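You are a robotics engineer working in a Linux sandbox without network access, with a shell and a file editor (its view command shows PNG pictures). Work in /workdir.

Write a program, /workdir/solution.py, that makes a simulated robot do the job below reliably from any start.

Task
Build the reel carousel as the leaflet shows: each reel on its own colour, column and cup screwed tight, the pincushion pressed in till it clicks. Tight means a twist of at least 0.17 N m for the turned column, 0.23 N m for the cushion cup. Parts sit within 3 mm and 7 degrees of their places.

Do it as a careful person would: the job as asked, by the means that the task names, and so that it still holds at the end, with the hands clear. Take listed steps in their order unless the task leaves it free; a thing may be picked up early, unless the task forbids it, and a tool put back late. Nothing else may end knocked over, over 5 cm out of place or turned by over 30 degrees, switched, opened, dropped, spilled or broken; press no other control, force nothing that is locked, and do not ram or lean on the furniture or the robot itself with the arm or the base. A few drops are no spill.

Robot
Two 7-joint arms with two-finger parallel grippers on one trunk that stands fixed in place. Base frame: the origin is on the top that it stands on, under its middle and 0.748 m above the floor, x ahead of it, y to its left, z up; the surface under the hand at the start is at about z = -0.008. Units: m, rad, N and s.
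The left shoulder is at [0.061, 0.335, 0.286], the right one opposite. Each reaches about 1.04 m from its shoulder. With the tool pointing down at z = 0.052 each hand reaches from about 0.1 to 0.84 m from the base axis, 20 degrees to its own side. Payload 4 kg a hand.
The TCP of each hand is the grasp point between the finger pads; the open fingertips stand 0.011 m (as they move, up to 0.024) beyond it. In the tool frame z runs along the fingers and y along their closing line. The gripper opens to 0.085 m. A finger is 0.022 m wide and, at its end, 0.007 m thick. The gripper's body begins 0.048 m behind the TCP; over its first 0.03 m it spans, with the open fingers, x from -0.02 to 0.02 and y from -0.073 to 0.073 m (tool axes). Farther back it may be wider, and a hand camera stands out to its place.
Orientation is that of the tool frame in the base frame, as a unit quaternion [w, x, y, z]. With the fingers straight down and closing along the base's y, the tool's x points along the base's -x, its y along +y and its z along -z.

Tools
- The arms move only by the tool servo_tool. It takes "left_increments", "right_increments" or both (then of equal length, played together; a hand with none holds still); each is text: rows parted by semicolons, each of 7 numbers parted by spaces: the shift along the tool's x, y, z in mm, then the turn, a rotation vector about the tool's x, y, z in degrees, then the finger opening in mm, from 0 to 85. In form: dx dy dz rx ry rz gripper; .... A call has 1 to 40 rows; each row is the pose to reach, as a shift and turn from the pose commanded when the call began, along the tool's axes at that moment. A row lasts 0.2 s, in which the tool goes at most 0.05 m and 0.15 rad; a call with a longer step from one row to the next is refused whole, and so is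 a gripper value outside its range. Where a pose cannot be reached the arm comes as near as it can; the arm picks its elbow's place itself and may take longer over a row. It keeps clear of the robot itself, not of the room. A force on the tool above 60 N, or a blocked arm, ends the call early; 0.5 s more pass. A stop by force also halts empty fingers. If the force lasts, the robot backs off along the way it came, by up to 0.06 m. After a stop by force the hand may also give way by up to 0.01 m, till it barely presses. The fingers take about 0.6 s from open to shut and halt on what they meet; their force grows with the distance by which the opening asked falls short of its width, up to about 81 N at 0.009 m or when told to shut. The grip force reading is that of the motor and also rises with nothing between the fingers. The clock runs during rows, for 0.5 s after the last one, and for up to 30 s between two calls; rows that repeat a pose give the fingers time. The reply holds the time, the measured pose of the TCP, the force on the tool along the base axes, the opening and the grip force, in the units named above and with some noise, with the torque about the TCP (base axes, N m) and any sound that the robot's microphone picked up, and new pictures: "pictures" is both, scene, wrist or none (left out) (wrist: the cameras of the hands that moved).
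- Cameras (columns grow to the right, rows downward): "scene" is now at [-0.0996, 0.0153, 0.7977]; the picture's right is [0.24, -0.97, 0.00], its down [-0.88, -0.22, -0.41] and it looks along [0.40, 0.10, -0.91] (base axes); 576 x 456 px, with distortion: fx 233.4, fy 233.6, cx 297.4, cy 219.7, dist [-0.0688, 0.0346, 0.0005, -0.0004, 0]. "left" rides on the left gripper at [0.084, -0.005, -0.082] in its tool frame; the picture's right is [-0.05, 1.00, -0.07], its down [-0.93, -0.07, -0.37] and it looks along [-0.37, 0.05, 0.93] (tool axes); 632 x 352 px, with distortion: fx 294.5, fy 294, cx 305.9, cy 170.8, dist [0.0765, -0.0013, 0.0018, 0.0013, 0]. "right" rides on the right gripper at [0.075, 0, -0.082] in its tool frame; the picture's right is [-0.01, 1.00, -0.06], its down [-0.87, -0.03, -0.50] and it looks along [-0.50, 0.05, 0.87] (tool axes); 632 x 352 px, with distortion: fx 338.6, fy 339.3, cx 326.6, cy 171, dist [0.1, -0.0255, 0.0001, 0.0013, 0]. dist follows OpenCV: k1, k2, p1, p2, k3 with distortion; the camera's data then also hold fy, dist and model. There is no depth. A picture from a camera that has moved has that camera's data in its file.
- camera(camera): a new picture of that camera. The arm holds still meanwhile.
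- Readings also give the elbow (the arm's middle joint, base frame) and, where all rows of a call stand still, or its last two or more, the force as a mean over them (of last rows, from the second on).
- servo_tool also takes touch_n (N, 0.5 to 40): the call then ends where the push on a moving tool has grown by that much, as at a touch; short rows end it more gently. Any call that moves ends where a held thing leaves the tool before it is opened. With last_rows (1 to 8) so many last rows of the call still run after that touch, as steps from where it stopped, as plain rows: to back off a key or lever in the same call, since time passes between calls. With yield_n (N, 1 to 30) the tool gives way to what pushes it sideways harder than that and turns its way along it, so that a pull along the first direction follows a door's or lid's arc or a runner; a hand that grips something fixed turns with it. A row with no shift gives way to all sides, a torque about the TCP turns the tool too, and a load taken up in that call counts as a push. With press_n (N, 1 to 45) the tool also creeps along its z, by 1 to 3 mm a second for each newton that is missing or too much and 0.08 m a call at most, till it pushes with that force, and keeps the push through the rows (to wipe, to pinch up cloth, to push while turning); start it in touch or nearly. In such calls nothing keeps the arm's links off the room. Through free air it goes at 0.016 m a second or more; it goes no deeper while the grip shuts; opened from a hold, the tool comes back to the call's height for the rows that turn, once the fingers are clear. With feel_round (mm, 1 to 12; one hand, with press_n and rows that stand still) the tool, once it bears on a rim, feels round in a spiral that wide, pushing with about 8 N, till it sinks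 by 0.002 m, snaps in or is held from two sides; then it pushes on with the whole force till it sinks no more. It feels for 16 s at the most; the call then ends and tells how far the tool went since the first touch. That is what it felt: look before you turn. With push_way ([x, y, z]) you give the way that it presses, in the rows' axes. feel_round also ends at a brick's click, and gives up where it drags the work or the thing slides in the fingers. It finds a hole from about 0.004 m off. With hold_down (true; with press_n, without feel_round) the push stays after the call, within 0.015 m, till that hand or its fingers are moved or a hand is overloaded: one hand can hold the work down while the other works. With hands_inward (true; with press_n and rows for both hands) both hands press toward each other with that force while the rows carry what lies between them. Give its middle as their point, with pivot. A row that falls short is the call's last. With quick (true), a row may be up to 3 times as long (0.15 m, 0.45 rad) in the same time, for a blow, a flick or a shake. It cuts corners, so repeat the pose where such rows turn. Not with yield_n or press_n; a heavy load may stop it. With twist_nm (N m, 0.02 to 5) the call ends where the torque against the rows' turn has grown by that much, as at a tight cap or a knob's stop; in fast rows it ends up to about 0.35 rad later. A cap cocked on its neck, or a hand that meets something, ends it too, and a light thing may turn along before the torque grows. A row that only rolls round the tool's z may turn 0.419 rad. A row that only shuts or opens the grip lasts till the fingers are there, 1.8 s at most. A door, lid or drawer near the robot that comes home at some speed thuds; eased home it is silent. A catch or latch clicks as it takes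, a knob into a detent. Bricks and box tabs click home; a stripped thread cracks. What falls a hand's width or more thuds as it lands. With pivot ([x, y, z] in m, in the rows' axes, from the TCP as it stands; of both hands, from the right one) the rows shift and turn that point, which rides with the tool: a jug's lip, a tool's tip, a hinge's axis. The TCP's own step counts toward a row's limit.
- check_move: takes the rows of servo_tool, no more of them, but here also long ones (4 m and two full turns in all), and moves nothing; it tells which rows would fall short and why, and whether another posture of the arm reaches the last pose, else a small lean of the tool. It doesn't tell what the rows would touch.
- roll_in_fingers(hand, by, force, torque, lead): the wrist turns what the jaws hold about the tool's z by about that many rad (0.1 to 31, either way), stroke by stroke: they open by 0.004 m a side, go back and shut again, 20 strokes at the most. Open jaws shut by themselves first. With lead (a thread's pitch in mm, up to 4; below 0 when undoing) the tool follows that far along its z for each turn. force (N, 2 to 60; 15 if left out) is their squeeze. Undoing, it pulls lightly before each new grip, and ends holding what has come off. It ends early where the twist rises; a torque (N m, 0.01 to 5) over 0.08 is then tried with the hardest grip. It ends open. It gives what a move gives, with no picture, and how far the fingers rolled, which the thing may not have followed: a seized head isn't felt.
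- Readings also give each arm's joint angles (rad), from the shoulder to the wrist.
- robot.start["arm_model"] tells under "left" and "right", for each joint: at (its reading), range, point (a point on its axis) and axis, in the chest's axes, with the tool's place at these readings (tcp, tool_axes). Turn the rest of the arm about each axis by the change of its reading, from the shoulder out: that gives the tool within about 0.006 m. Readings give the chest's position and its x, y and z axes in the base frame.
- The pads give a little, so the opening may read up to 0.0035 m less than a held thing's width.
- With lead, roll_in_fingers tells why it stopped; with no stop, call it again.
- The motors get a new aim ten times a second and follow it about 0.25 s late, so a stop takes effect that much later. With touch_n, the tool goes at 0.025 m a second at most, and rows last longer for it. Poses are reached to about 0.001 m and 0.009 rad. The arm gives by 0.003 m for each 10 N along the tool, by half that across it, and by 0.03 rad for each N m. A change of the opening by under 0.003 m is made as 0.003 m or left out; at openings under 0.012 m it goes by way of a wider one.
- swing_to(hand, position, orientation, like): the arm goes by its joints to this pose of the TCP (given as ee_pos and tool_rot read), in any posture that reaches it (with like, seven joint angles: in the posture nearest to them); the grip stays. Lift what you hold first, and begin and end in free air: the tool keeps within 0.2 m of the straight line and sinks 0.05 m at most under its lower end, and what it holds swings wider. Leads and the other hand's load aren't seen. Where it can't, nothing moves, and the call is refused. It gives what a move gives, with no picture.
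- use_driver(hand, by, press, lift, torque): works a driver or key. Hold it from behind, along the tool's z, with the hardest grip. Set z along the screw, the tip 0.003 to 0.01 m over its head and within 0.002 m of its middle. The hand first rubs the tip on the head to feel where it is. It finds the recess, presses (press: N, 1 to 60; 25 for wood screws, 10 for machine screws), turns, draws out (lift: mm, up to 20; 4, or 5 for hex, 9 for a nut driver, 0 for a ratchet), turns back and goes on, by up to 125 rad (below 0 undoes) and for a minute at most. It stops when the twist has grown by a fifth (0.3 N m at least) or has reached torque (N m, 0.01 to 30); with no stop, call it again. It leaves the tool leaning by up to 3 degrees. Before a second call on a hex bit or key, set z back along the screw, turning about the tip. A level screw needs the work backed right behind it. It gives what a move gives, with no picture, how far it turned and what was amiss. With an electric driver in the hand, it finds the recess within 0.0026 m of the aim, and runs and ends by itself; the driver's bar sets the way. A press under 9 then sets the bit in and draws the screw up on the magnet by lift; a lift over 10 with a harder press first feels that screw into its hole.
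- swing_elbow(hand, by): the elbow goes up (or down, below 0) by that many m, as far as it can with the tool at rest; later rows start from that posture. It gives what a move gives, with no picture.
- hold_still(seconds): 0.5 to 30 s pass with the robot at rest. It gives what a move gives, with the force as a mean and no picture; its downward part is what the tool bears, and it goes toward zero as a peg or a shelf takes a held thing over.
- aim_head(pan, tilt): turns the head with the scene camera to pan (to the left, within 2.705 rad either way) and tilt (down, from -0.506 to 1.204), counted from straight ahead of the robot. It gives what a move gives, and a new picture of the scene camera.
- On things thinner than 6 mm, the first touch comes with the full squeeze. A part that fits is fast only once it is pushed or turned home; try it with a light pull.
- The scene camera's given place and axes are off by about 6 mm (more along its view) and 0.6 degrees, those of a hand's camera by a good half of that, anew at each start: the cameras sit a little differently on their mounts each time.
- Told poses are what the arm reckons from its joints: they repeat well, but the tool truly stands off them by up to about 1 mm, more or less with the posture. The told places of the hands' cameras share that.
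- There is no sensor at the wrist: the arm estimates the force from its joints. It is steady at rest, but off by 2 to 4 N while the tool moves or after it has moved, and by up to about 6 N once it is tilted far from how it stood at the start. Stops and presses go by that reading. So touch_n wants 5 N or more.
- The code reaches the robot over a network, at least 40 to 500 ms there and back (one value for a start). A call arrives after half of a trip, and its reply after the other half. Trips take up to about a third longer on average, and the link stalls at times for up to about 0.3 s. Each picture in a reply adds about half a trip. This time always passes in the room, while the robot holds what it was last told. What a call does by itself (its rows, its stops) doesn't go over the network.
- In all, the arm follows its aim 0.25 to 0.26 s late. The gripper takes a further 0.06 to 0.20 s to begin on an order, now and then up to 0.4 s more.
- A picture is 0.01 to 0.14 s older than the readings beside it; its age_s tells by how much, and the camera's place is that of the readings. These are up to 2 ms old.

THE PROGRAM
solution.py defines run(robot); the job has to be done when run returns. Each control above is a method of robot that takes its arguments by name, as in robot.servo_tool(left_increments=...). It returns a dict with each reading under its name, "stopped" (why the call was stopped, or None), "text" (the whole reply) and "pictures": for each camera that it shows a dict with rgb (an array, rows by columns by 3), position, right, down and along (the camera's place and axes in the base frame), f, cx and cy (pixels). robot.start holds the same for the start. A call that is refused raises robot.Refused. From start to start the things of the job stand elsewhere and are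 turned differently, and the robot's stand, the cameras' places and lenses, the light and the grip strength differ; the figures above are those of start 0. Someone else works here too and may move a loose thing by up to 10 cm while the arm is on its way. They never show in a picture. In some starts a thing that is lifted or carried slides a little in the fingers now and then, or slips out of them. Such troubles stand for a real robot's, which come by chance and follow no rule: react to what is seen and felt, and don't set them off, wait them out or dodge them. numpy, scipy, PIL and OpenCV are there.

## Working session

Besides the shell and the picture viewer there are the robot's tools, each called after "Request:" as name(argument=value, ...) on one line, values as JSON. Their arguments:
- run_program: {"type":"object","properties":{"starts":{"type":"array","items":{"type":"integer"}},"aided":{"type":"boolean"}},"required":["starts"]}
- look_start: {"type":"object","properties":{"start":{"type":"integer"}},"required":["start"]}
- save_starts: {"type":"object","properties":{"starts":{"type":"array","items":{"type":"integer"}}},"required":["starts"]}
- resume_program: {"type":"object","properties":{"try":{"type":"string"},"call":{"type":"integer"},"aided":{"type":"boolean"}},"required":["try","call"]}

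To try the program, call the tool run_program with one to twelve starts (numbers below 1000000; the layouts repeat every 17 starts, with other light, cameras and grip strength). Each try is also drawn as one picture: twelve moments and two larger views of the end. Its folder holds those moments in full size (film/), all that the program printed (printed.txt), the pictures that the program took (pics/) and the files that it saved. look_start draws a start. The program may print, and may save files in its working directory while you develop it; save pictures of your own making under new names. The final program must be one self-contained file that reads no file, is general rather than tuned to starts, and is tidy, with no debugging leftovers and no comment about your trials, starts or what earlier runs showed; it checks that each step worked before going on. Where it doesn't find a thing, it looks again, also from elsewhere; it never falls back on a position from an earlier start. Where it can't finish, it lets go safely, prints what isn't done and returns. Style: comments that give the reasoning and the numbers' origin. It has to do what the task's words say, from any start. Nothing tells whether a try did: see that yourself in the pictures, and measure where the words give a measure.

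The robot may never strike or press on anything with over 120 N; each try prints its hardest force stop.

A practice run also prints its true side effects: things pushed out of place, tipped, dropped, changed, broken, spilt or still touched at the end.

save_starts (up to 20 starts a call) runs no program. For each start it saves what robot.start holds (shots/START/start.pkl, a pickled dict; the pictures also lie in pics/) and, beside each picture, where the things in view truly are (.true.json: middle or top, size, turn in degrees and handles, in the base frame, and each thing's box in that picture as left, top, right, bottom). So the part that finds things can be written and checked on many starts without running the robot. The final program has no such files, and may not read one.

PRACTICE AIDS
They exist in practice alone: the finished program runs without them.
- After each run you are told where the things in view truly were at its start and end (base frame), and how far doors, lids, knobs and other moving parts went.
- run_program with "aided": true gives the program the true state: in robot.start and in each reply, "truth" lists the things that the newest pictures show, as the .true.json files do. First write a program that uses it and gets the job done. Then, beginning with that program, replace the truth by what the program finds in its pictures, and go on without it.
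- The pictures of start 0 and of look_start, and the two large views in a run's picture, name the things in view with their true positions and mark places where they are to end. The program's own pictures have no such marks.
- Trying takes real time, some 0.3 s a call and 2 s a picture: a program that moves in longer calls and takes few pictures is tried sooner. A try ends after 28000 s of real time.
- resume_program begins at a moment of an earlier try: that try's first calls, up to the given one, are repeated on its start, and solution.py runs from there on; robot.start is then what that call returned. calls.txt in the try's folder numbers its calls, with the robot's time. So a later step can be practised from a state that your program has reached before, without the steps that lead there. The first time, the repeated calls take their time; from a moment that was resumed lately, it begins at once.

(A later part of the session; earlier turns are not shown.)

```bash
cd /workdir && cat dev/src/a_head.py dev/src/b_robot.py dev/src/c_parts.py dev/src/d_view.py
```

```text
"""Builds the reel carousel in the leaflet's order.

Column, six dowels, six reels, thimble shelf, cushion cup, pincushion, two thimbles.

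Every part is a solid of revolution, so one outline model serves to find it, to measure
it and to keep the hand clear of it. The hand cameras are calibrated on the carousel's
base, which also gives the table's height and the kit's size. Each part is looked at just
before it is gripped, looked at in the fingers, set in by feel and looked at in its place.
Lengths are in m, angles in rad and forces in N, unless a comment says mm.
"""
from collections import namedtuple
from copy import copy
from itertools import product

import cv2
import numpy as np
from scipy import ndimage
from scipy.optimize import least_squares, linear_sum_assignment
from scipy.spatial.transform import Rotation

MM = 0.001
UP = np.array([0.0, 0.0, 1.0])


class Trouble(Exception):
    """A step did not work; it may be tried again after a new look."""


def wrap(angle):
    return (angle + np.pi) % (2 * np.pi) - np.pi


def norm(v):
    return np.sqrt((v * v).sum(-1))


def unit(v):
    return v / np.maximum(norm(v), 1e-12)[..., None]


def level(angle):
    """The level unit vector(s) at this bearing."""
    return np.stack([np.cos(angle), np.sin(angle), np.zeros_like(angle)], -1)


def bearing(v):
    return float(np.arctan2(v[1], v[0]))


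def turn_y(angle):
    c, s = np.cos(angle), np.sin(angle)
    return np.array([[c, 0, s], [0, 1, 0], [-s, 0, c]])


def turn_z(angle):
    c, s = np.cos(angle), np.sin(angle)
    return np.array([[c, -s, 0], [s, c, 0], [0, 0, 1]])


def turn_by(vector):
    return cv2.Rodrigues(np.asarray(vector, float))[0]


def around(count):
    return np.arange(count) * (2 * np.pi / count)


# ---------------------------------------------------------------- the robot's build

SIDE = {"left": 1, "right": -1}
# From robot.start["arm_model"]: shoulder, elbow and wrist are as good as points, and the
# right arm mirrors the left one.
SHOULDER = {hand: np.array([0.06, 0.33 * side, 0.286]) for hand, side in SIDE.items()}
UPPER_ARM, FOREARM, WRIST_TO_TCP = 0.4208, 0.3144, 0.3095
WIDE_OPEN = 85 * MM


class Pose(namedtuple("Pose", "at heading lean")):
    """A tool pose whose jaws close along a level line.

    heading is the bearing of the camera's side of the hand; lean tips the wrist that way.
    """

    @property
    def axes(self):
        return turn_z(self.heading) @ turn_y(self.lean) * [1, -1, -1]

    @property
    def wrist(self):
        return self.at - WRIST_TO_TCP * self.axes[:, 2]

    def shifted(self, by):
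        return self._replace(at=self.at + by)


def posture(hand, pose):
    """The elbow of the elbow-up posture, and how far (rad) the joints stay from trouble."""
    reach = pose.wrist - SHOULDER[hand]
    span = np.clip(norm(reach), 0.12, UPPER_ARM + FOREARM - 1e-4)
    bend = np.arccos((span**2 - UPPER_ARM**2 - FOREARM**2) / (2 * UPPER_ARM * FOREARM))
    pitch = np.arctan2(norm(reach[:2]), reach[2]) - np.arcsin(FOREARM * np.sin(bend) / span)
    plane = turn_z(bearing(reach))
    elbow = SHOULDER[hand] + UPPER_ARM * plane @ turn_y(pitch)[:, 2]
    rest = (plane @ turn_y(pitch + bend)).T @ pose.axes
    twist, nod = np.arctan2(rest[1, 2], rest[0, 2]), np.arccos(np.clip(rest[2, 2], -1, 1))
    roll = np.arctan2(-rest[2, 1], rest[2, 0])
    # The joints end at 2.53 (elbow), 2.04 (nod) and 3.05 (roll). A straight elbow or wrist
    # is singular, and a forearm twisted past 2.2 is about to flip the wrist over.
    return elbow, min(2 * (2.53 - bend), bend - 0.2, 2.04 - nod, nod - 0.1,
                      3.05 - abs(roll), 2.2 - abs(twist))


def fingertip(opening):
    """How far the tips stand beyond the TCP: they swing on 57 mm links, from 11 to 24 mm."""
    return np.sqrt(0.057**2 - (opening / 2 - 0.006) ** 2) - 0.0328


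def hand_balls(opening):
    """The hand as balls (x, y, z, radius) in the tool frame, from side views of it, in mm."""
    half, tip, part = opening / 2 / MM, fingertip(opening) / MM, opening / WIDE_OPEN
    side = [(x, half + 3.5, tip - 4, 4) for x in (-8, 0, 8)]
    side += [(x, half + 7, tip - up, 6.5) for x in (-5, 5) for up in (12, 23, 34)]
    side += [(0, half + 8 + 10 * part, tip - 48, 13), (0, 36 + 22 * part, -48, 17),
             (0, 48 + 10 * part, -72, 19), (0, 18, -70, 22),
             (78, 8, -101, 24), (58, 25, -152, 24)]
    middle = [(-43, 0, -101, 21)] + [(0, 0, -back, 43) for back in (128, 170, 215, 260)]
    return np.vstack([side, np.multiply(side, [1, -1, 1, 1]), middle]) * MM


def rod(start, end, radius, count):
    return np.c_[np.linspace(start, end, count), np.full(count, radius)]


def placed(balls, at, axes):
    return np.c_[at + balls[:, :3] @ axes.T, balls[:, 3]]


def gap(balls, others):
    """The least distance between two sets of balls."""
    apart = norm(balls[:, None, :3] - others[None, :, :3])
    return (apart - balls[:, None, 3] - others[None, :, 3]).min()


def stand_balls(hand):
    top = SHOULDER[hand]
    return np.vstack([rod(top * [1, 1, 0], top, 0.049, 14), np.r_[top, 0.07]])


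# The camera mast as the hand cameras show it: pedestal, foot plate and backward leaning pole.
MAST = np.vstack([rod([0, 0, 0], [0, 0, 0.06], 0.05, 4),
                  rod([-0.06, 0, 0.1], [0.06, 0, 0.1], 0.03, 7),
                  rod([0, 0, 0.12], [-0.2, 0, 0.75], 0.028, 24),
                  [-0.13, 0, 0.8, 0.08]])


# ---------------------------------------------------------------- the kit

class Kind:
    """A part's shape in mm, at the kit's nominal size; z runs up from the middle of its foot.

    profile: (radius, z) corners of the turned body. pegs: (x, profile) of further bodies.
    marks: (x, y, radius, z) of holes and painted discs. frame: corners of a flat top.
    bulk: (x, radius, z, z) cylinders that enclose it. blobs: (x, z, radius) of patches that
    show its material from above. grip: its width between the pads, the z of the pads' ends
    when it stands, and the z of their middle when it lies.
    """

    def __init__(self, name, material, profile, blobs, grip=None, marks=(), pegs=(), frame=(),
                 bulk=None):
        self.name, self.material, self.grip, self.marks = name, material, grip, marks
        self.blobs, self.frame = np.array(blobs, float), np.array(frame, float)
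        self.bulk = np.array(bulk or [(0, max(profile)[0], 0, profile[-1][1])], float)
        self.radius, self.height = self.bulk[:, [1, 3]].max(0)
        self.solids, core = [], []
        for x, body in [(0, profile), *pegs] if profile else pegs:
            corners = np.array([(0, body[0][1]), *body, (0, body[-1][1])], float)
            self.solids.append((x, corners, unit(np.diff(corners, axis=0)[:, ::-1] * [1, -1])))
            for low, high in zip(corners[1:-2], corners[2:-1]):
                cuts = np.linspace(low, high, int(abs(high[0] - low[0]) / 2) + 2)
                core += [(x, 0, (a[1] + b[1]) / 2, *UP, min(a[0], b[0]) - 0.2, (b[1] - a[1]) / 2 - 0.1)
                         for a, b in zip(cuts, cuts[1:])]
        # Cylinders just inside the surface: they tell what the part hides of itself.
        self.core = np.reshape(core, (-1, 8))


# The shapes are measured on close pictures. The whole kit is larger or smaller by one
# factor, which the calibration finds.
HOLES = 66 * level(around(6))
SLOTS = 40 * (np.arange(6) - 2.5)
PEGS = (42, -42)
BASE = Kind("base", "wood", [(89, 0), (91.9, 3.5), (91.9, 20), (90.1, 22)], [(0, 22, 92)],
            pegs=[(0, [(3.7, 22), (3, 34)])], marks=[(x, y, 20.85, 22) for x, y, _ in HOLES],
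            bulk=[(0, 92, 0, 22), (0, 4, 22, 34)])
HOLDER = Kind("dowel holder", "brown", [], [(x, 24, 25) for x in SLOTS],
              frame=[(125, 25, 24), (-125, 25, 24), (-125, -25, 24), (125, -25, 24)],
              pegs=[(x, [(4, 24), (4, 70)]) for x in SLOTS], bulk=[(x, 30, 0, 24) for x in SLOTS])
COLUMN = Kind("column", "wood", [(18, 0), (18, 14), (11.3, 22), (13.5, 32), (13.5, 76), (11, 85),
                                 (16, 92.5), (15.5, 98)], [(0, z, 14) for z in range(10, 91, 20)],
              grip=(32, 76, 54), pegs=[(0, [(3.4, 98), (3.4, 124)])], marks=[(0, 0, 4.5, 0)],
              bulk=[(0, 18, 0, 18), (0, 15, 0, 98), (0, 3.5, 0, 124)])
DOWEL = Kind("dowel", "wood", [(4, 0), (4, 64)], [(0, z, 4) for z in range(4, 61, 14)], grip=(8, 40, 48))
REEL = Kind("reel", "wood", [(15.9, 0), (15.9, 2), (15.2, 3.5), (15.2, 39), (16, 40.5), (16, 42)],
            [(0, 42, 16)], grip=(32, 16, 24), marks=[(0, 0, 4.9, 0), (0, 0, 4.9, 42)])
SHELF = Kind("shelf", "wood", [(55.5, 0), (55.5, 7.5)], [(0, 8, 56)], grip=(28, 10, 0),
             pegs=[(0, [(13.8, 8), (13.8, 20)])] + [(x, [(6.2, 8), (6, 18), (4.2, 22)]) for x in PEGS],
             marks=[(0, 0, 4.4, 20), (0, 0, 4.4, 0)],
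             bulk=[(0, 56, 0, 8), (0, 14, 0, 20)] + [(x, 6.5, 0, 22) for x in PEGS])
CUP = Kind("cup", "brown", [(14, 0), (14, 6), (20.8, 11), (20.8, 26)], [(0, 20, 21)], grip=(42, 7, 19),
           marks=[(0, 0, 16.8, 26), (0, 0, 4, 0)])
CUSHION = Kind("pincushion", "red", [(16.5, 0), (16.5, 8), (22.2, 12), (23.4, 19), (22.3, 26),
                                     (19.2, 31), (10, 34.5), (1, 35.4)], [(0, 20, 23.4)], grip=(47, 12, 24))
THIMBLE = Kind("thimble", "steel", [(9.8, 0), (8.3, 18), (7, 24)], [(0, 23, 7)], grip=(18.5, 3, 17))


class Part:
    """A thing of the kit: the middle of its foot, its axes (z up its length) and m per mm."""

    def __init__(self, kind, foot, axes, size):
        self.kind, self.foot, self.axes, self.size = kind, foot, axes, size
        self.seated = self.checked = False
        self.thread = []

    @property
    def axis(self):
        return self.axes[:, 2]

    @property
    def yaw(self):
        return bearing(self.axes[:, 0])

    @property
    def upright(self):
        return self.axis[2] > 0.7

    @property
    def middle(self):
        return self.point(0, 0, self.kind.height / 2)

    @property
    def bottom(self):
        rows = self.cylinders()
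        return (rows[:, 2] - rows[:, 6] * norm(rows[:, 3:5]) - rows[:, 7] * abs(rows[:, 5])).min()

    def point(self, x, y, z):
        return self.foot + self.axes @ [x, y, z] * self.size

    def world(self, points):
        return self.foot + points @ self.axes.T * self.size

    def local(self, points):
        return (points - self.foot) @ self.axes / self.size

    def become(self, other):
        self.foot, self.axes = other.foot, other.axes

    def moved(self, shift, turn=np.eye(3)):
        """A copy, turned about its middle and shifted."""
        return self.carried(self.middle + shift - turn @ self.middle, turn)

    def carried(self, at, axes):
        """A copy in the base frame of a part that is given in this tool frame."""
        twin = copy(self)
        twin.foot, twin.axes = at + axes @ self.foot, axes @ self.axes
        return twin

    def held(self, at, axes):
        """A copy in this tool frame."""
        return self.carried(-axes.T @ at, axes.T)

    def cylinders(self):
        """Rows of middle, axis, radius and half height."""
        x, radius, low, high = self.kind.bulk.T
        middles = self.world(np.c_[x, 0 * x, (low + high) / 2])
        return np.c_[middles, np.tile(self.axis, (len(x), 1)), radius * self.size,
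                     (high - low) / 2 * self.size]

    def balls(self):
        """Small balls round the rims of its cylinders."""
        rims = [radius * level(around(6 + int(radius / 4))) + [x, 0, z]
                for x, radius, low, high in self.kind.bulk for z in (low, (low + high) / 2, high)]
        points = self.world(np.vstack(rims))
        return np.c_[points, np.full(len(points), MM)]


def cylinders_of(parts):
    return np.vstack([np.zeros((0, 8))] + [part.cylinders() for part in parts])


def cylinder_gap(balls, cylinders):
    offset = balls[:, None, :3] - cylinders[:, :3]
    along = (offset * cylinders[:, 3:6]).sum(-1)
    out = np.sqrt(np.maximum((offset**2).sum(-1) - along**2, 0)) - cylinders[:, 6]
    past = np.abs(along) - cylinders[:, 7]
    apart = np.hypot(np.maximum(out, 0), np.maximum(past, 0)) + np.minimum(np.maximum(out, past), 0)
    return (apart - balls[:, 3:]).min(initial=1.0)


# ---------------------------------------------------------------- pictures

class Camera:
    """A pinhole with OpenCV's distortion, at a place and with axes (right, down, along)."""

    def __init__(self, lens, at, axes):
        self.lens, self.at, self.axes = lens, at, axes
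        self.height, self.width = lens["rgb"].shape[:2]

    def project(self, points):
        """Pixels (column, row); far outside the picture for what the lens cannot see."""
        lens = self.lens
        q = (points - self.at) @ self.axes
        depth = np.maximum(q[..., 2], 1e-4)
        x, y = q[..., 0] / depth, q[..., 1] / depth
        k1, k2, p1, p2, k3 = lens.get("dist", np.zeros(5))
        # Beyond the picture's corners the polynomial folds back, so it is held there.
        r2 = np.minimum(x * x + y * y, 0.3 * (self.width**2 + self.height**2) / lens["f"] ** 2)
        gain = 1 + r2 * (k1 + r2 * (k2 + r2 * k3)) + np.clip(2 * (p1 * y + p2 * x), -0.1, 0.1)
        return np.stack([lens["f"] * (x * gain + p2 * r2) + lens["cx"],
                         lens.get("fy", lens["f"]) * (y * gain + p1 * r2) + lens["cy"]], -1)


class View(Camera):
    """One picture, with a mask of the pixels that the robot itself does not cover."""

    def __init__(self, picture, correction):
        axes = np.c_[picture["right"], picture["down"], picture["along"]]
        self.told = np.array(picture["position"]), Rotation.from_matrix(axes).as_matrix()
        super().__init__(picture, *self.told)
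        self.correct(correction)
        self.image = cv2.GaussianBlur(np.float32(picture["rgb"]), (0, 0), 0.7)
        # Ratios of the channels hardly change with shade or exposure.
        logs = np.log(cv2.GaussianBlur(self.image, (0, 0), 0.7) + 8)
        self.tint = np.ascontiguousarray(logs[..., ::2] - logs[..., 1:2])
        self.light = logs.mean(-1)
        self.clear = np.ones((self.height, self.width), np.uint8)
        # Edge directions as doubled angles, of length one where the edge is well above the noise.
        dy, dx = np.gradient(self.image, axis=(0, 1))
        xx, xy, yy = (cv2.GaussianBlur((a * b).sum(-1), (0, 0), 0.8)
                      for a, b in ((dx, dx), (dx, dy), (dy, dy)))
        self.noise = max(float(np.sqrt(np.percentile(xx + yy, 30))), 1.2)
        self.grain = np.dstack([xx - yy, 2 * xy]) / (xx + yy + 6 * self.noise**2)[..., None]

    def correct(self, correction):
        """Shifts and turns the camera, in its own axes, from where it was told to be."""
        at, axes = self.told
        self.at, self.axes = at + axes @ correction[:3], axes @ turn_by(correction[3:])

    def cover(self, points, mask):
        """Takes the convex body with these corners out of a mask."""
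        pixels = np.clip(self.project(points[(points - self.at) @ self.axes[:, 2] > 0.01]), -3000, 3000)
        if len(pixels):
            cv2.fillConvexPoly(mask, cv2.convexHull(np.int32(pixels.round())), 0)

    def cover_balls(self, balls):
        spokes = level(around(10))
        for ball in balls[(balls[:, :3] - self.at) @ self.axes[:, 2] > 2 * balls[:, 3]]:
            ray = unit(ball[:3] - self.at)
            across = unit(np.cross(ray, self.axes[:, 0]))
            self.cover(ball[:3] + 1.15 * ball[3] * spokes @ [across, np.cross(ray, across), ray],
                       self.clear)

    def cover_fingers(self, at, axes, opening, margin):
        half, tip = opening / 2, fingertip(opening)
        pad = [(0.011, half - margin, tip + margin), (0.011, half + 0.008 + margin, tip + margin),
               (0.011, half + 0.013 + margin, tip - 0.005), (0.011, half - margin, tip - 0.04),
               (0.011, half + 0.014 + margin, tip - 0.04)]
        links = [(0.019, half + 0.002, tip - 0.036), (0.014, half + 0.033, tip - 0.036),
                 (0.019, 0.008, -0.06), (0.019, 0.075, -0.06)]
        for body in (pad, links):
            for side in (-1, 1):
                corners = [(s * (x + margin), side * y, z) for x, y, z in body for s in (-1, 1)]
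                self.cover(at + np.array(corners) @ axes.T, self.clear)

    def sample(self, image, pixels, method=cv2.INTER_LINEAR):
        """The image's values at these pixels, zero outside."""
        shape = pixels.shape[:-1] + image.shape[2:]
        if not pixels.size:
            return np.zeros(shape, image.dtype)
        rows = np.float32(np.clip(pixels, -9, 3000)).reshape(-1, pixels.shape[-2], 2)
        return np.concatenate([cv2.remap(image, rows[first:first + 30000], None, method)
                               for first in range(0, len(rows), 30000)]).reshape(shape)

    def shows(self, pixels):
        return self.sample(np.float32(self.clear), pixels) > 0.99

    def find_table(self, tint=None):
        """Marks the table's pixels, and takes colours as relative to the table's from here on.

        Without a tint from an earlier picture of the same camera, the table is the
        commonest greenish colour on the plane in front of the robot.
        """
        x, y = np.meshgrid(np.arange(0.05, 0.5, 0.01), np.arange(-0.7, 0.7, 0.01))
        pixels = self.project(np.stack([x, y, 0 * x], -1))
        if tint is None:
            tints = self.sample(self.tint, pixels)[self.shows(pixels)]
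            some = tints[:: len(tints) // 200 + 1]
            votes = (norm(some[:, None] - tints) < 0.05).sum(1)
            tint = some[(votes * np.where(some[:, 0] < -0.04, 1, 0.1)).argmax()]
        near = (norm(self.tint - tint) < 0.09) & (self.clear > 0)
        enough = near.sum() > 2000
        self.table_tint = np.median(self.tint[near], 0) if enough else tint
        self.tint -= self.table_tint
        self.light -= np.median(self.light[near] if enough else self.light)
        table = np.uint8((norm(self.tint) < 0.09) & (self.light > -0.7)) & self.clear
        self.table = cv2.medianBlur(table, 3)
        self.colour = np.dstack([self.tint, self.light])
```

```bash
cd /workdir && cat dev/src/e_fit.py dev/src/f_find.py
```

```text
# ---------------------------------------------------------------- measuring by outlines

def hidden(points, eye, cylinders):
    """Which points have one of the cylinders between them and the eye."""
    axis, radius, half = cylinders[:, 3:6], cylinders[:, 6], cylinders[:, 7]
    start, ray = points[:, None] - cylinders[:, :3], (eye - points)[:, None]
    height, climb = (start * axis).sum(-1), (ray * axis).sum(-1) + 1e-12
    start, ray = start - height[..., None] * axis, ray - climb[..., None] * axis
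    ends = np.clip([(-half - height) / climb, (half - height) / climb], 0, 1)
    first, last = ends.min(0), ends.max(0)
    nearest = np.clip(-(start * ray).sum(-1) / ((ray * ray).sum(-1) + 1e-12), first, last)
    return ((norm(start + nearest[..., None] * ray) < radius) & (first < last)).any(1)


def in_sight(view, part, points, screens):
    """Which of these points on a part's near side are not covered by anything."""
    world = part.world(points)
    return (view.shows(view.project(world)) & ~hidden(world, view.at, cylinders_of(screens))
            & ~hidden(points, part.local(view.at), part.kind.core))


def edges_seen_from(kind, eye):
    """Points and tangents of the rims, the flanks' contours and the marks that face the eye."""
    points, tangents = [], []

    def ring(centre, radius, shown):
        angles = around(int(np.clip(2.5 * radius, 14, 90)))
        angles = angles[shown(level(angles))]
        points.append(centre + radius * level(angles))
        tangents.append(level(angles + np.pi / 2))

    for x, corners, normals in kind.solids:
        offset = eye - [x, 0, 0]
        # A face is turned to the eye where its outward direction d has n_r * (d . eye) > limit.
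        limits = normals[:, 0] * corners[1:, 0] - normals[:, 1] * (offset[2] - corners[1:, 1])
        for k, (radius, z) in enumerate(corners[1:-1]):
            def shown(out):
                below, above = (normals[j, 0] * (out @ offset) > limits[j] for j in (k, k + 1))
                return below | above if normals[k] @ normals[k + 1] < 0.6 else below ^ above
            ring(np.array([x, 0, z]), radius, shown)
        for low, high, normal, limit in zip(corners, corners[1:], normals, limits):
            if abs(limit) < normal[0] * norm(offset[:2]):
                count = int(norm(high - low) / 2.5) + 1
                radii, zs = (low + (high - low) * (np.arange(count)[:, None] + 0.5) / count).T
                for side in (-1, 1):
                    out = level(bearing(offset) + side * np.arccos(limit / normal[0] / norm(offset[:2])))
                    points.append([x, 0, 0] + radii[:, None] * out + zs[:, None] * UP)
                    tangents.append(np.tile(normal[0] * UP - normal[1] * out, (count, 1)))
    for x, y, radius, z in kind.marks:
        if (eye[2] > z) == (z > 0):
            ring(np.array([x, y, z]), radius, lambda out: slice(None))
    for start, end in zip(kind.frame, np.roll(kind.frame, 1, 0)):
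        points.append(np.linspace(start, end, int(norm(end - start) / 4))[1:-1])
        tangents.append(np.tile(unit(end - start), (len(points[-1]), 1)))
    return np.vstack(points), np.vstack(tangents)


class Outline:
    """The edges of a part that one view should show, as points in the part's own frame."""

    def __init__(self, view, part, screens=()):
        points, tangents = edges_seen_from(part.kind, part.local(view.at))
        whole = (~hidden(points, part.local(view.at), part.kind.core)).sum()
        seen = in_sight(view, part, points, screens)
        self.view, self.points, self.share = view, points[seen], seen.sum() / max(whole, 1)
        self.pixels = view.project(part.world(self.points))
        along = unit(view.project(part.world(self.points + 0.1 * tangents[seen])) - self.pixels)
        self.normals = along[:, ::-1] * [1, -1]

    def match(self, pixels=None):
        """1 where the picture has an edge of the right direction all along, 0 by chance."""
        x, y = self.normals.T
        grain = self.view.sample(self.view.grain, self.pixels if pixels is None else pixels)
        return (grain * np.c_[x * x - y * y, 2 * x * y]).sum((-1, -2)) / max(len(x), 1)

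    def snap(self, reach):
        """Finds the edge across each point, within about reach pixels, and how sure it is."""
        steps = np.arange(-reach - 1, reach + 1.01, 0.25)
        values = self.view.sample(self.view.image, self.pixels[:, None]
                                  + steps[:, None] * self.normals[:, None], cv2.INTER_CUBIC)
        slope, steps = norm(values[:, 4:] - values[:, :-4]), steps[2:-2]
        peaks = (slope[:, 1:-1] >= slope[:, :-2]) & (slope[:, 1:-1] > slope[:, 2:])
        best = (peaks * slope[:, 1:-1] * np.exp(-(steps[1:-1] / reach) ** 2)).argmax(1)
        rows = np.arange(len(best))
        before, top, after = (slope[rows, best + k] for k in range(3))
        offsets = steps[best + 1] + 0.125 * (after - before) / np.maximum(2 * top - before - after, 1e-3)
        self.weights = peaks[rows, best] * top / np.hypot(top, 3 * self.view.noise)
        self.found = self.pixels + np.clip(offsets, -9, 9)[:, None] * self.normals

    def misfit(self, part):
        apart = self.view.project(part.world(self.points)) - self.found
        return (apart * self.normals).sum(1) * self.weights


def adjust(views, build, count, screens=(), reaches=(3, 2, 1.5)):
    """Least squares on the edges. build makes the part from count unknowns, each of which
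    is zero give or take one."""
    unknowns = np.zeros(count)
    for reach in reaches:
        outlines = [Outline(view, build(unknowns), screens) for view in views]
        for outline in outlines:
            outline.snap(reach)

        def misfit(values):
            part = build(values)
            return np.concatenate([outline.misfit(part) for outline in outlines])

        start, now = misfit(unknowns), np.zeros(count)
        slopes = np.column_stack([(misfit(unknowns + step) - start) / 0.01 for step in 0.01 * np.eye(count)])
        for _ in range(6):
            # Edges are good to about half a pixel; one far off belongs to something else.
            weights = 1 / (1 + ((start + slopes @ now) / (reach / 4)) ** 2) / 0.5**2
            now = -np.linalg.solve(slopes.T * weights @ slopes + np.eye(count),
                                   slopes.T * weights @ start + unknowns)
        unknowns = unknowns + now
    return build(unknowns)


def fit(view, part, freedom, screens=()):
    """The part moved onto its edges. Each row of freedom is a likely shift and turn."""
    def build(unknowns):
        change = unknowns @ freedom
        return part.moved(change[:3], turn_by(change[3:]))

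    return adjust([view], build, len(freedom), screens)


def slide(view, part, shifts, screens=()):
    """The part shifted to where its outline matches best, and that match."""
    outline = Outline(view, part, screens)
    matches = outline.match(view.project(np.float32(part.world(outline.points) + shifts[:, None])))
    return part.moved(shifts[matches.argmax()]), matches.max()


def disc_of(radius, step, axes=np.eye(3)[:2]):
    """A grid of shifts in the plane of two axes."""
    count = int(radius / step)
    grid = step * (np.indices((2 * count + 1,) * 2).reshape(2, -1).T - count)
    return grid[norm(grid) <= radius] @ axes


def calibrate(sightings):
    """The base and each camera's correction, from each one's (view, base as fitted there) pairs.

    The hands' poses are known, so views from different sides and distances tell apart a
    camera's place on its hand, the base's place and the kit's size.
    """
    outlines = [[Outline(view, base) for view, base in pairs] for pairs in sightings]
    for outline in sum(outlines, []):
        outline.snap(1.5)
    first = sightings[0][0][1]
    # A camera's data are off by about 4 mm (more along its view) and 0.4 degrees, and its
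    # arm stands up to 1 mm off where it reckons to be.
    likely = np.array([0.003, 0.003, 0.006] + [0.006] * 3 + [0.0005] * 3)

    def build(unknowns):
        base = Part(BASE, first.foot + 0.03 * unknowns[:3], turn_z(first.yaw + 0.1 * unknowns[3]),
                    first.size * (1 + 0.08 * unknowns[4]))
        return base, unknowns[5:].reshape(-1, 9) * likely

    def misfit(unknowns):
        base, errors = build(unknowns)
        # Neighbouring edge points err together, so each counts as if good to 2 pixels only.
        rows = [unknowns]
        for own, error in zip(outlines, errors):
            for outline in own:
                outline.view.correct(error[:6])
                rows.append(outline.misfit(base.moved(error[6:])) / 2)
        return np.concatenate(rows)

    base, errors = build(least_squares(misfit, np.zeros(5 + 9 * len(outlines)), loss="soft_l1").x)
    return base, errors[:, :6]


# ---------------------------------------------------------------- finding

# Ranges of log(red / green), log(blue / green) and log(lightness), all less the table's.
MATERIALS = {"wood": [(0.2, 0.56), (-1.2, -0.13), (-0.95, 0.8)],
             "brown": [(0.16, 0.7), (-0.42, 0.08), (-2.5, -0.5)],
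             "red": [(0.52, 2.5), (-0.05, 0.7), (-1.5, 0.3)],
             "steel": [(0.055, 0.26), (-0.1, 0.3), (-0.75, 0.9)]}
# Threads in the same terms; a painted disc is about twice as far from grey.
GREY = np.array([0.14, 0.02])
THREADS = {"red": (0.62, -0.05, -0.75), "blue": (0.03, 0.34, -0.7), "green": (-0.13, -0.24, -0.75),
           "white": (0.14, 0.01, -0.05), "purple": (0.32, 0.29, -0.7), "black": (0.13, 0.01, -0.9)}
# Rows of likely shift and turn for a part that stands on a known level.
ON_LEVEL = np.diag([0.004, 0.004, 0, 0, 0, 0.1])[[0, 1, 5]]


def likeness(view, material):
    """For each pixel, 0 to 1: how much it looks like the material. Thread has any colour."""
    if material == "thread":
        return np.float32(1 - view.table)
    low, high = np.array(MATERIALS[material]).T
    inside = np.minimum(view.colour - low, high - view.colour) / [0.06, 0.08, 0.25]
    return np.float32(np.clip(inside.min(-1) + 0.5, 0, 1))


def stances(kind, size, fallen):
    """The part at the origin in each way that it can stand or lie."""
    def resting(axes):
        part = Part(kind, np.zeros(3), axes, size)
        return part.moved(-part.middle * [1, 1, 0] - part.bottom * UP)

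    if kind is HOLDER:
        return [[resting(turn_z(yaw / 2)) for yaw in around(45)]]
    groups = [] if kind in (COLUMN, DOWEL) and not fallen else [[resting(np.eye(3))]]
    if kind in (COLUMN, DOWEL) or fallen and kind not in (BASE, SHELF):
        groups.append([resting(turn_z(yaw) @ turn_y(np.pi / 2)) for yaw in around(36)])
    if fallen and kind in (SHELF, CUP, CUSHION, THIMBLE):
        groups.append([resting(turn_y(np.pi))])
    return groups


def blob_spots(part):
    """The material, points that should show it and points round them that should not."""
    material, blobs = part.kind.material, part.kind.blobs
    if part.kind is REEL and not part.upright:
        material, blobs = "thread", np.array([(0, 14, 16), (0, 28, 16)])
    centres = part.world(np.c_[blobs[:, 0], 0 * blobs[:, 0], blobs[:, 1]])[:, None]
    radii = blobs[:, 2, None, None] * part.size
    spokes = level(around(12 if len(blobs) == 1 else 6) + bearing(part.axes[:, 1]))
    inside = (centres + np.maximum(0.6 * radii, radii - 5 * MM) * spokes).reshape(-1, 3)
    outside = (centres + (radii + 6 * MM) * spokes).reshape(-1, 3)
    beyond = (norm((outside - centres)[..., :2]) > radii[:, 0] + 5 * MM).all(0)
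    return material, inside, outside[beyond]


def candidates(view, models, places, unclaimed):
    """The places and turns at which the picture's colours suit the part best."""
    shade = likeness(view, blob_spots(models[0])[0]) * unclaimed
    # Round a part there is little but table, and above all no more of its own material.
    clutter = 0.55 * shade + np.float32(0.25) * (unclaimed > view.table)

    def shown(spots, shifts, image=shade):
        return view.sample(image, view.project(np.float32(spots + shifts[:, None]))).mean(1)

    if len(models) > 1:
        middle = blob_spots(models[0])[1].mean(0) * UP
        places = places[shown(middle + 2 * MM * level(around(3)), places) > 0.5]
    scores = np.zeros((len(models), len(places)))
    for score, model in zip(scores, models):
        _, inside, outside = blob_spots(model)
        score[:] = shown(inside, places)
        likely = score > 0.55
        score[likely] -= shown(outside, places[likely], clutter)
    found = []
    while len(found) < 8 and scores.max(initial=0) > 0.55:
        turn, place = np.unravel_index(scores.argmax(), scores.shape)
        found.append((models[turn].moved(places[place]), scores[turn, place]))
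        scores[:, norm(places - places[place]) < max(models[0].kind.radius, 15) * MM] = 0
    return found


def settle(view, part, radius, turns=(0,), screens=()):
    """The part moved, on its level, onto the best outline within radius and among turns."""
    step = max(norm(part.middle - view.at) / view.lens["f"], radius / 12)
    shifts = disc_of(max(radius, 2 * step), step)
    best = max((slide(view, part.moved(np.zeros(3), turn_z(turn)), shifts, screens) for turn in turns),
               key=lambda result: result[1])[0]
    return fit(view, best, ON_LEVEL, screens)


def unknown_turns(part):
    """The turns that a part's colours leave open."""
    if part.kind in (BASE, SHELF):
        return around(12) / (6 if part.kind is BASE else 2)
    if part.kind is HOLDER:
        return [-0.03, 0, 0.03]
    if abs(part.axis[2]) > 0.7:
        return [0]
    if part.kind in (COLUMN, DOWEL):
        return [half + turn for half in (0, np.pi) for turn in (-0.14, -0.07, 0, 0.07, 0.14)]
    return around(24)


def detect(view, kind, size, places, screens=(), fallen=False):
    """(part, outline match, colour score) for whatever looks like this kind at these places."""
    found, unclaimed = [], view.clear.copy()
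    for other in screens:
        view.cover(other.balls()[:, :3], unclaimed)
    for models in stances(kind, size, fallen):
        for guess, score in candidates(view, models, places, unclaimed):
            doubt = 0.004 + size * (0.1 * kind.height + 0.2 * kind.blobs[:, 0].max())
            part = settle(view, guess, doubt, unknown_turns(guess), screens)
            outline = Outline(view, part, screens)
            if outline.share > 0.75:
                found.append((part, outline.match(), score))
    return found


def thread_colours(view, reel, screens=()):
    """Samples of the thread on the side of a reel that faces the camera."""
    out = np.tile(level(around(24)), (5, 1))
    points = 15.3 * out + np.repeat([9, 15, 21, 27, 33], 24)[:, None] * UP
    points = points[(unit(reel.local(view.at) - points) * out).sum(1) > 0.25]
    return view.sample(view.colour, view.project(reel.world(points[in_sight(view, reel, points, screens)])))


def disc_colours(view, base):
    """The six discs' colours, brought to the threads' paler scale."""
    points = HOLES[:, None] + 14 * level(around(12)) + 22 * UP
    colours = np.median(view.sample(view.colour, view.project(base.world(points))), 1)
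    return np.c_[GREY + (colours[:, :2] - GREY) * 0.43, colours[:, 2] - 0.35]


def name_colours(colours, names):
    """For each colour a different one of these threads' names."""
    apart = (np.array(colours)[:, None] - [THREADS[name] for name in names]) / [0.1, 0.1, 0.3]
    return [names[k] for k in linear_sum_assignment((apart**2).sum(-1))[1]]
```

```bash
cd /workdir && cat dev/src/g_room.py dev/src/h_arm.py
```

```text
# ---------------------------------------------------------------- the room

class Room:
    """Walls, and whatever stands on the table without being a known part of the kit.

    A sight line that ends on bare table is empty, so each picture carves free space out of
    a stack of level grids.
    """

    CELL = 0.005
    LOW = np.array([-0.25, -1.3])
    SHAPE = (250, 540)
    # Floors of the layers; the last value is above the leaflets, the tallest things here.
    LEVELS = np.array([0, 0.02, 0.04, 0.065, 0.09, 0.12, 0.16, 0.2, 0.25, 0.3])
    CARVED = 7

    def __init__(self):
        self.cells = np.float32(self.LOW + self.CELL * np.moveaxis(np.indices(self.SHAPE), 0, -1))
        self.free = np.zeros((len(self.LEVELS) - 1,) + self.SHAPE, bool)
        self.unexplained = np.ones(self.SHAPE, np.uint8)
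        self.floor = -0.005
        self.walls, self.top, self.distances = [], None, None

    def carve(self, view, reach, erode):
        table = cv2.erode(view.table, np.ones((erode, erode), np.uint8))
        box = self.index(view.at[:2] + np.array([[-reach, -reach], [reach, reach]]))
        window = slice(*box[0]), slice(*box[1])
        cells = self.cells[window]
        for free, height in zip(self.free, self.LEVELS[:self.CARVED]):
            points = np.dstack([cells, np.full(cells.shape[:2], self.floor + height, np.float32)])
            free[window] |= view.sample(table, view.project(points)) > 0

    def index(self, points):
        index = np.int32((points[..., :2] - self.LOW) / self.CELL + 0.5)
        return tuple(np.moveaxis(np.clip(index, 0, np.subtract(self.SHAPE, 1)), -1, 0))

    def find_walls(self):
        """The table's front edge gives its axes; walls stand along its other edges."""
        seen = ndimage.binary_opening(self.free[0], np.ones((7, 7)))
        labels = ndimage.label(seen)[0]
        large = np.bincount(labels.ravel()) * self.CELL**2 > 0.008
        points = self.cells[seen & large[labels]]
        hull = cv2.approxPolyDP(cv2.convexHull(points), 0.008, True)[:, 0]
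        edges = np.roll(hull, -1, 0) - hull
        middles = hull + edges / 2
        at_front = (middles[:, 0] < 0.25) & (middles[:, 0] > self.LOW[0] + 0.02)
        edge = edges[(np.abs(edges[:, 1]) * at_front).argmax()]
        along = unit(edge) * np.sign(edge[1])
        back = np.array([along[1], -along[0]])
        self.walls = [(way, (points @ way).max()) for way in (along, -along, back)]
        self.top = self.cells @ back > (points @ back).min()
        for way, limit in self.walls:
            self.top &= self.cells @ way < limit

    def explain(self, middle, radius):
        """Notes that a known thing, and its shadow, hides the table here."""
        row, column = self.index(middle)
        cv2.circle(self.unexplained, (int(column), int(row)), int((radius + 0.016) / self.CELL), 0, -1)

    def rebuild(self):
        """Works out the distance to foreign things in each layer."""
        taken = ndimage.binary_opening(self.top & ~self.free[0] & self.unexplained, np.ones((4, 4)))
        # What hides the table right up to the back is a leaflet; it rises by 1.4 in 1.
        bare = ndimage.binary_opening(self.top & ~taken, np.ones((4, 4)))
        hidden = np.cumsum(bare[::-1], 0)[::-1] == 0
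        ramp = 1.5 * self.CELL * np.cumsum(hidden & self.top, 0)
        # Its upper corners, like the windmill's sails, stand out beyond the footprint.
        ramp = np.maximum(ramp, ndimage.maximum_filter1d(ramp, 15, 1) - 0.06)
        things = taken & ~hidden
        spread = cv2.distanceTransform(np.uint8(~things), cv2.DIST_L2, 3) * self.CELL
        self.distances = []
        for layer, (free, height) in enumerate(zip(self.free, self.LEVELS)):
            full = ramp > height
            if layer < self.CARVED:
                full |= spread <= min(height, 0.04)
            self.distances.append(cv2.distanceTransform(np.uint8(free | ~full), cv2.DIST_L2, 5))
        self.distances = np.stack(self.distances, -1) * self.CELL

    def wall_gap(self, balls):
        return min((limit - balls[:, :2] @ way - balls[:, 3]).min() for way, limit in self.walls)

    def thing_gap(self, balls):
        above = np.maximum(balls[:, 2:3] - self.floor - self.LEVELS[1:], 0)
        return (np.hypot(self.distances[self.index(balls)], above).min(1) - balls[:, 3]).min()


# ---------------------------------------------------------------- moving

class Link:
    """The robot and its newest readings."""

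    def __init__(self, robot):
        self.robot, self.readings = robot, robot.start

    def call(self, control, **arguments):
        try:
            reply = getattr(self.robot, control)(**arguments)
        except self.robot.Refused as refusal:
            raise Trouble(f"{control} was refused: {refusal}") from None
        if "left_ee_pos" in reply:
            self.readings = reply
        return reply


class Arm:
    """One arm: its readings, its camera's calibration and what it holds."""

    # A little under a row's limits, as rows count from the commanded pose, not the measured one.
    ROW_SHIFT, ROW_TURN = 0.044, 0.135

    def __init__(self, link, hand):
        self.link, self.hand = link, hand
        self.opening = min(self.width, WIDE_OPEN)
        self.correction = np.zeros(6)
        picture = link.robot.start["pictures"][hand]
        self.lens_at = (picture["position"] - self.at) @ self.axes
        self.lens_axes = self.axes.T @ np.c_[picture["right"], picture["down"], picture["along"]]
        self.load = None

    def reading(self, name):
        return np.array(self.link.readings[f"{self.hand}_{name}"])

    @property
    def at(self):
        return self.reading("ee_pos")

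    @property
    def axes(self):
        return Rotation.from_quat(np.roll(self.reading("tool_rot"), -1)).as_matrix()

    @property
    def width(self):
        return float(self.reading("width"))

    @property
    def pose(self):
        x, y, z = self.axes.T
        return Pose(self.at, np.arctan2(y[0], -y[1]), np.arctan2(-x[2], -z[2]))

    def balls(self):
        elbow, wrist = self.reading("elbow"), self.pose.wrist
        return np.vstack([stand_balls(self.hand), rod(SHOULDER[self.hand], elbow, 0.06, 10),
                          rod(elbow, wrist, 0.055, 8),
                          placed(hand_balls(min(self.width, WIDE_OPEN)), self.at, self.axes)])

    def rows(self, rows, **options):
        """Plays rows of shift and rotation vector in the tool's axes, at the present opening."""
        text = ";".join(" ".join(f"{value:.3f}" for value in
                                 (*np.divide(row[:3], MM), *np.degrees(row[3:]), self.opening / MM))
                        for row in rows)
        reply = self.link.call("servo_tool", **{f"{self.hand}_increments": text}, **options)
        for line in reply["text"].splitlines():
            if "out of reach" in line:
                raise Trouble(line)
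        return reply

    def play(self, poses, rest=0, **options):
        """Goes through poses that lie a row apart; returns why it was stopped, or None."""
        poses = list(poses) + [poses[-1]] * rest
        for first in range(0, len(poses), 40):
            at, axes = self.at, self.axes
            rows = [np.r_[(pose.at - at) @ axes, Rotation.from_matrix(axes.T @ pose.axes).as_rotvec()]
                    for pose in poses[first:first + 40]]
            stopped = self.rows(rows, **options)["stopped"]
            if stopped:
                return stopped
        return None

    def straight(self, goal, step=ROW_SHIFT, **options):
        start = self.pose
        turn, tip = wrap(goal.heading - start.heading), goal.lean - start.lean
        count = int(max(norm(goal.at - start.at) / step, np.hypot(turn, tip) / self.ROW_TURN)) + 1
        return self.play([Pose(start.at + (goal.at - start.at) * f, start.heading + turn * f,
                               start.lean + tip * f) for f in np.arange(1, count + 1) / count],
                         **options)

    def roll(self, angle, step=0.4, **options):
        """Turns about the tool's z, clockwise as seen from the wrist."""
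        turns = np.linspace(0, angle, int(abs(angle) / step) + 2)[1:]
        return self.rows([(0, 0, 0, 0, 0, turn) for turn in turns], **options)["stopped"]

    def grip(self, opening):
        self.opening = float(np.clip(opening, 0, WIDE_OPEN))
        self.rows([np.zeros(6)])

    def sweep(self, start, goal):
        """Poses a row apart, with the wrist on an arc round the shoulder.

        The heading is counted from the arm's own bearing, so the wrist never has to roll
        through the end of its range.
        """
        shoulder = SHOULDER[self.hand]

        def polar(pose):
            reach = pose.wrist - shoulder
            return np.array([norm(reach[:2]), bearing(reach), pose.at[2],
                             wrap(pose.heading - bearing(reach)), pose.lean])

        def plain(radius, swing, height, roll, lean):
            at = shoulder + radius * level(swing) - WRIST_TO_TCP * np.sin(lean) * level(swing + roll)
            return Pose(np.r_[at[:2], height], swing + roll, lean)

        count = 1
        while True:
            poses = [plain(*values) for values in np.linspace(polar(start), polar(goal), count + 1)]
            excess = max(max(norm(b.at - a.at) / self.ROW_SHIFT,
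                             np.hypot(b.heading - a.heading, b.lean - a.lean) / self.ROW_TURN)
                         for a, b in zip(poses, poses[1:]))
            if excess <= 1:
                return poses[1:] if excess > 0.02 else []
            count = max(count + 1, int(count * excess))


class Mover:
    """Plans and makes the arms' moves through free air."""

    ROOMY = 0.022

    def __init__(self, link, room, parts):
        self.link, self.room, self.parts = link, room, parts
        self.arms = {hand: Arm(link, hand) for hand in SIDE}

    def other(self, arm):
        return next(other for other in self.arms.values() if other is not arm)

    def rest_pose(self, arm):
        """High over the leaflets, and swung outward as far as the wall allows."""
        for swing in np.radians(np.arange(75, -40, -10)) * SIDE[arm.hand]:
            at = SHOULDER[arm.hand] * [1, 1, 0] + 0.3 * level(swing) + 0.36 * UP
            pose = Pose(at, swing, 0.0)
            if self.room.wall_gap(placed(hand_balls(WIDE_OPEN), at, pose.axes)) > 0.04:
                break
        return pose

    def gauge(self, arm, opening, load=None, skip=(), alone=False):
        """A function that gives the least gap round the arm at a pose, -1 where it can't be had.

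        The other arm is taken to be at rest, or where it is if this one moves alone.
        """
        other = self.other(arm)
        if alone:
            body = other.balls()
        else:
            rest = self.rest_pose(other)
            elbow = posture(other.hand, rest)[0]
            body = np.vstack([stand_balls(other.hand), rod(SHOULDER[other.hand], elbow, 0.06, 10),
                              rod(elbow, rest.wrist, 0.055, 8), rod(rest.wrist, rest.at, 0.08, 6)])
        body = np.vstack([body, MAST])
        stand = stand_balls(arm.hand)
        own = hand_balls(opening)
        own = np.vstack([own, load.balls()]) if load else own
        cylinders = cylinders_of(part for part in self.parts if part not in skip)
        # The fingertips and the load may come right down to the table; the rest may not.
        bulky = own[:, 3] > 0.01

        def least_gap(pose):
            elbow, slack = posture(arm.hand, pose)
            if slack < 0.1:
                return -1.0
            hand = placed(own, pose.at, pose.axes)
            upper = rod(SHOULDER[arm.hand], elbow, 0.05, 9)
            whole = np.vstack([hand, upper[3:], rod(elbow, pose.wrist, 0.06, 6)])
            # What no picture has shown to be empty is only likely to be in the way.
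            foreign = self.room.thing_gap(whole) + 0.004
            return min(self.room.wall_gap(whole), max(foreign, 0.2 * foreign),
                       cylinder_gap(hand, cylinders), gap(whole, body),
                       gap(hand, np.vstack([stand, upper])),
                       (hand[bulky, 2] - hand[bulky, 3]).min() - self.room.floor)

        return least_gap

    @staticmethod
    def drawn_in(arm, pose):
        shoulder = SHOULDER[arm.hand]
        at = shoulder + 0.32 * level(bearing(pose.wrist - shoulder))
        return Pose(np.r_[at[:2], pose.at[2]], pose.heading, 0.0)

    def route(self, arm, goal, gauge):
        """Up, across and down, as low as leaves room; if need be with the hand drawn in."""
        start = arm.pose
        ends = gauge(start), gauge(goal)
        best, best_gap = None, -np.inf
        for drawn_in in (False, True):
            for height in np.arange(max(start.at[2], goal.at[2]), 0.45, 0.035):
                stops = [start] + [pose.shifted((height - pose.at[2]) * UP) for pose in (start, goal)]
                if drawn_in:
                    stops[1:] = [start.shifted(min(height - start.at[2], 0.09) * UP),
                                 *(self.drawn_in(arm, pose) for pose in stops[1:]),
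                                 goal.shifted(min(height - goal.at[2], 0.09) * UP)]
                poses = [pose for a, b in zip(stops, stops[1:] + [goal]) for pose in arm.sweep(a, b)]
                spare = 1.0
                for pose in poses:
                    # Near its ends a route cannot be roomier than the ends are themselves.
                    need = min([self.ROOMY] + [end - 0.004 + 0.15 * norm(pose.at[:2] - stop.at[:2])
                                               for end, stop in zip(ends, (start, goal))
                                               if norm(pose.at[:2] - stop.at[:2]) < 0.12])
                    spare = min(spare, gauge(pose) - need)
                    if spare < best_gap:
                        break
                if spare >= 0:
                    return poses or [goal]
                if spare > best_gap:
                    best, best_gap = poses, spare
        if best_gap < 0.004 - self.ROOMY:
            raise Trouble(f"the {arm.hand} hand finds no free way")
        return best

    def travel(self, arm, goal, rest=0, alone=False):
        if not alone:
            self.park(self.other(arm))
        gauge = self.gauge(arm, max(arm.opening, min(arm.width, WIDE_OPEN)), arm.load, alone=alone)
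        poses = self.route(arm, goal, gauge) + [goal] * rest
        # The plans count on the elbow being up, but the arm lets it drift out as the wrist
        # rolls. Next to a wall it is therefore checked every few rows.
        leg = 8 if self.room.wall_gap(stand_balls(arm.hand)) < 0.3 else 40
        for first in range(0, len(poses), leg):
            stopped = arm.play(poses[first:first + leg])
            if stopped:
                raise Trouble(f"the {arm.hand} hand was stopped on its way: {stopped}")
            off = posture(arm.hand, arm.pose)[0] - arm.reading("elbow")
            if norm(off) > (0.05 if self.room.wall_gap(arm.balls()) < 0.06 else 0.16):
                self.link.call("swing_elbow", hand=arm.hand, by=max(float(off[2]), 0.01))

    def unwind(self):
        """Brings the arms to rest from the start, where a wrist may be near its roll's end."""
        for arm in sorted(self.arms.values(), key=lambda arm: -arm.at[1] * SIDE[arm.hand]):
            roll, pose = arm.reading("joint angles")[6], arm.pose
            excess = SIDE[arm.hand] * (roll - np.clip(roll, -1.5, 1.5))
            if excess * wrap(pose.heading - bearing(pose.at - SHOULDER[arm.hand])) > 0:
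                arm.straight(pose._replace(heading=pose.heading + excess))
            self.park(arm)

    def park(self, arm):
        rest = self.rest_pose(arm)
        if norm(arm.at - rest.at) > 0.06:
            self.travel(arm, rest, alone=True)
```

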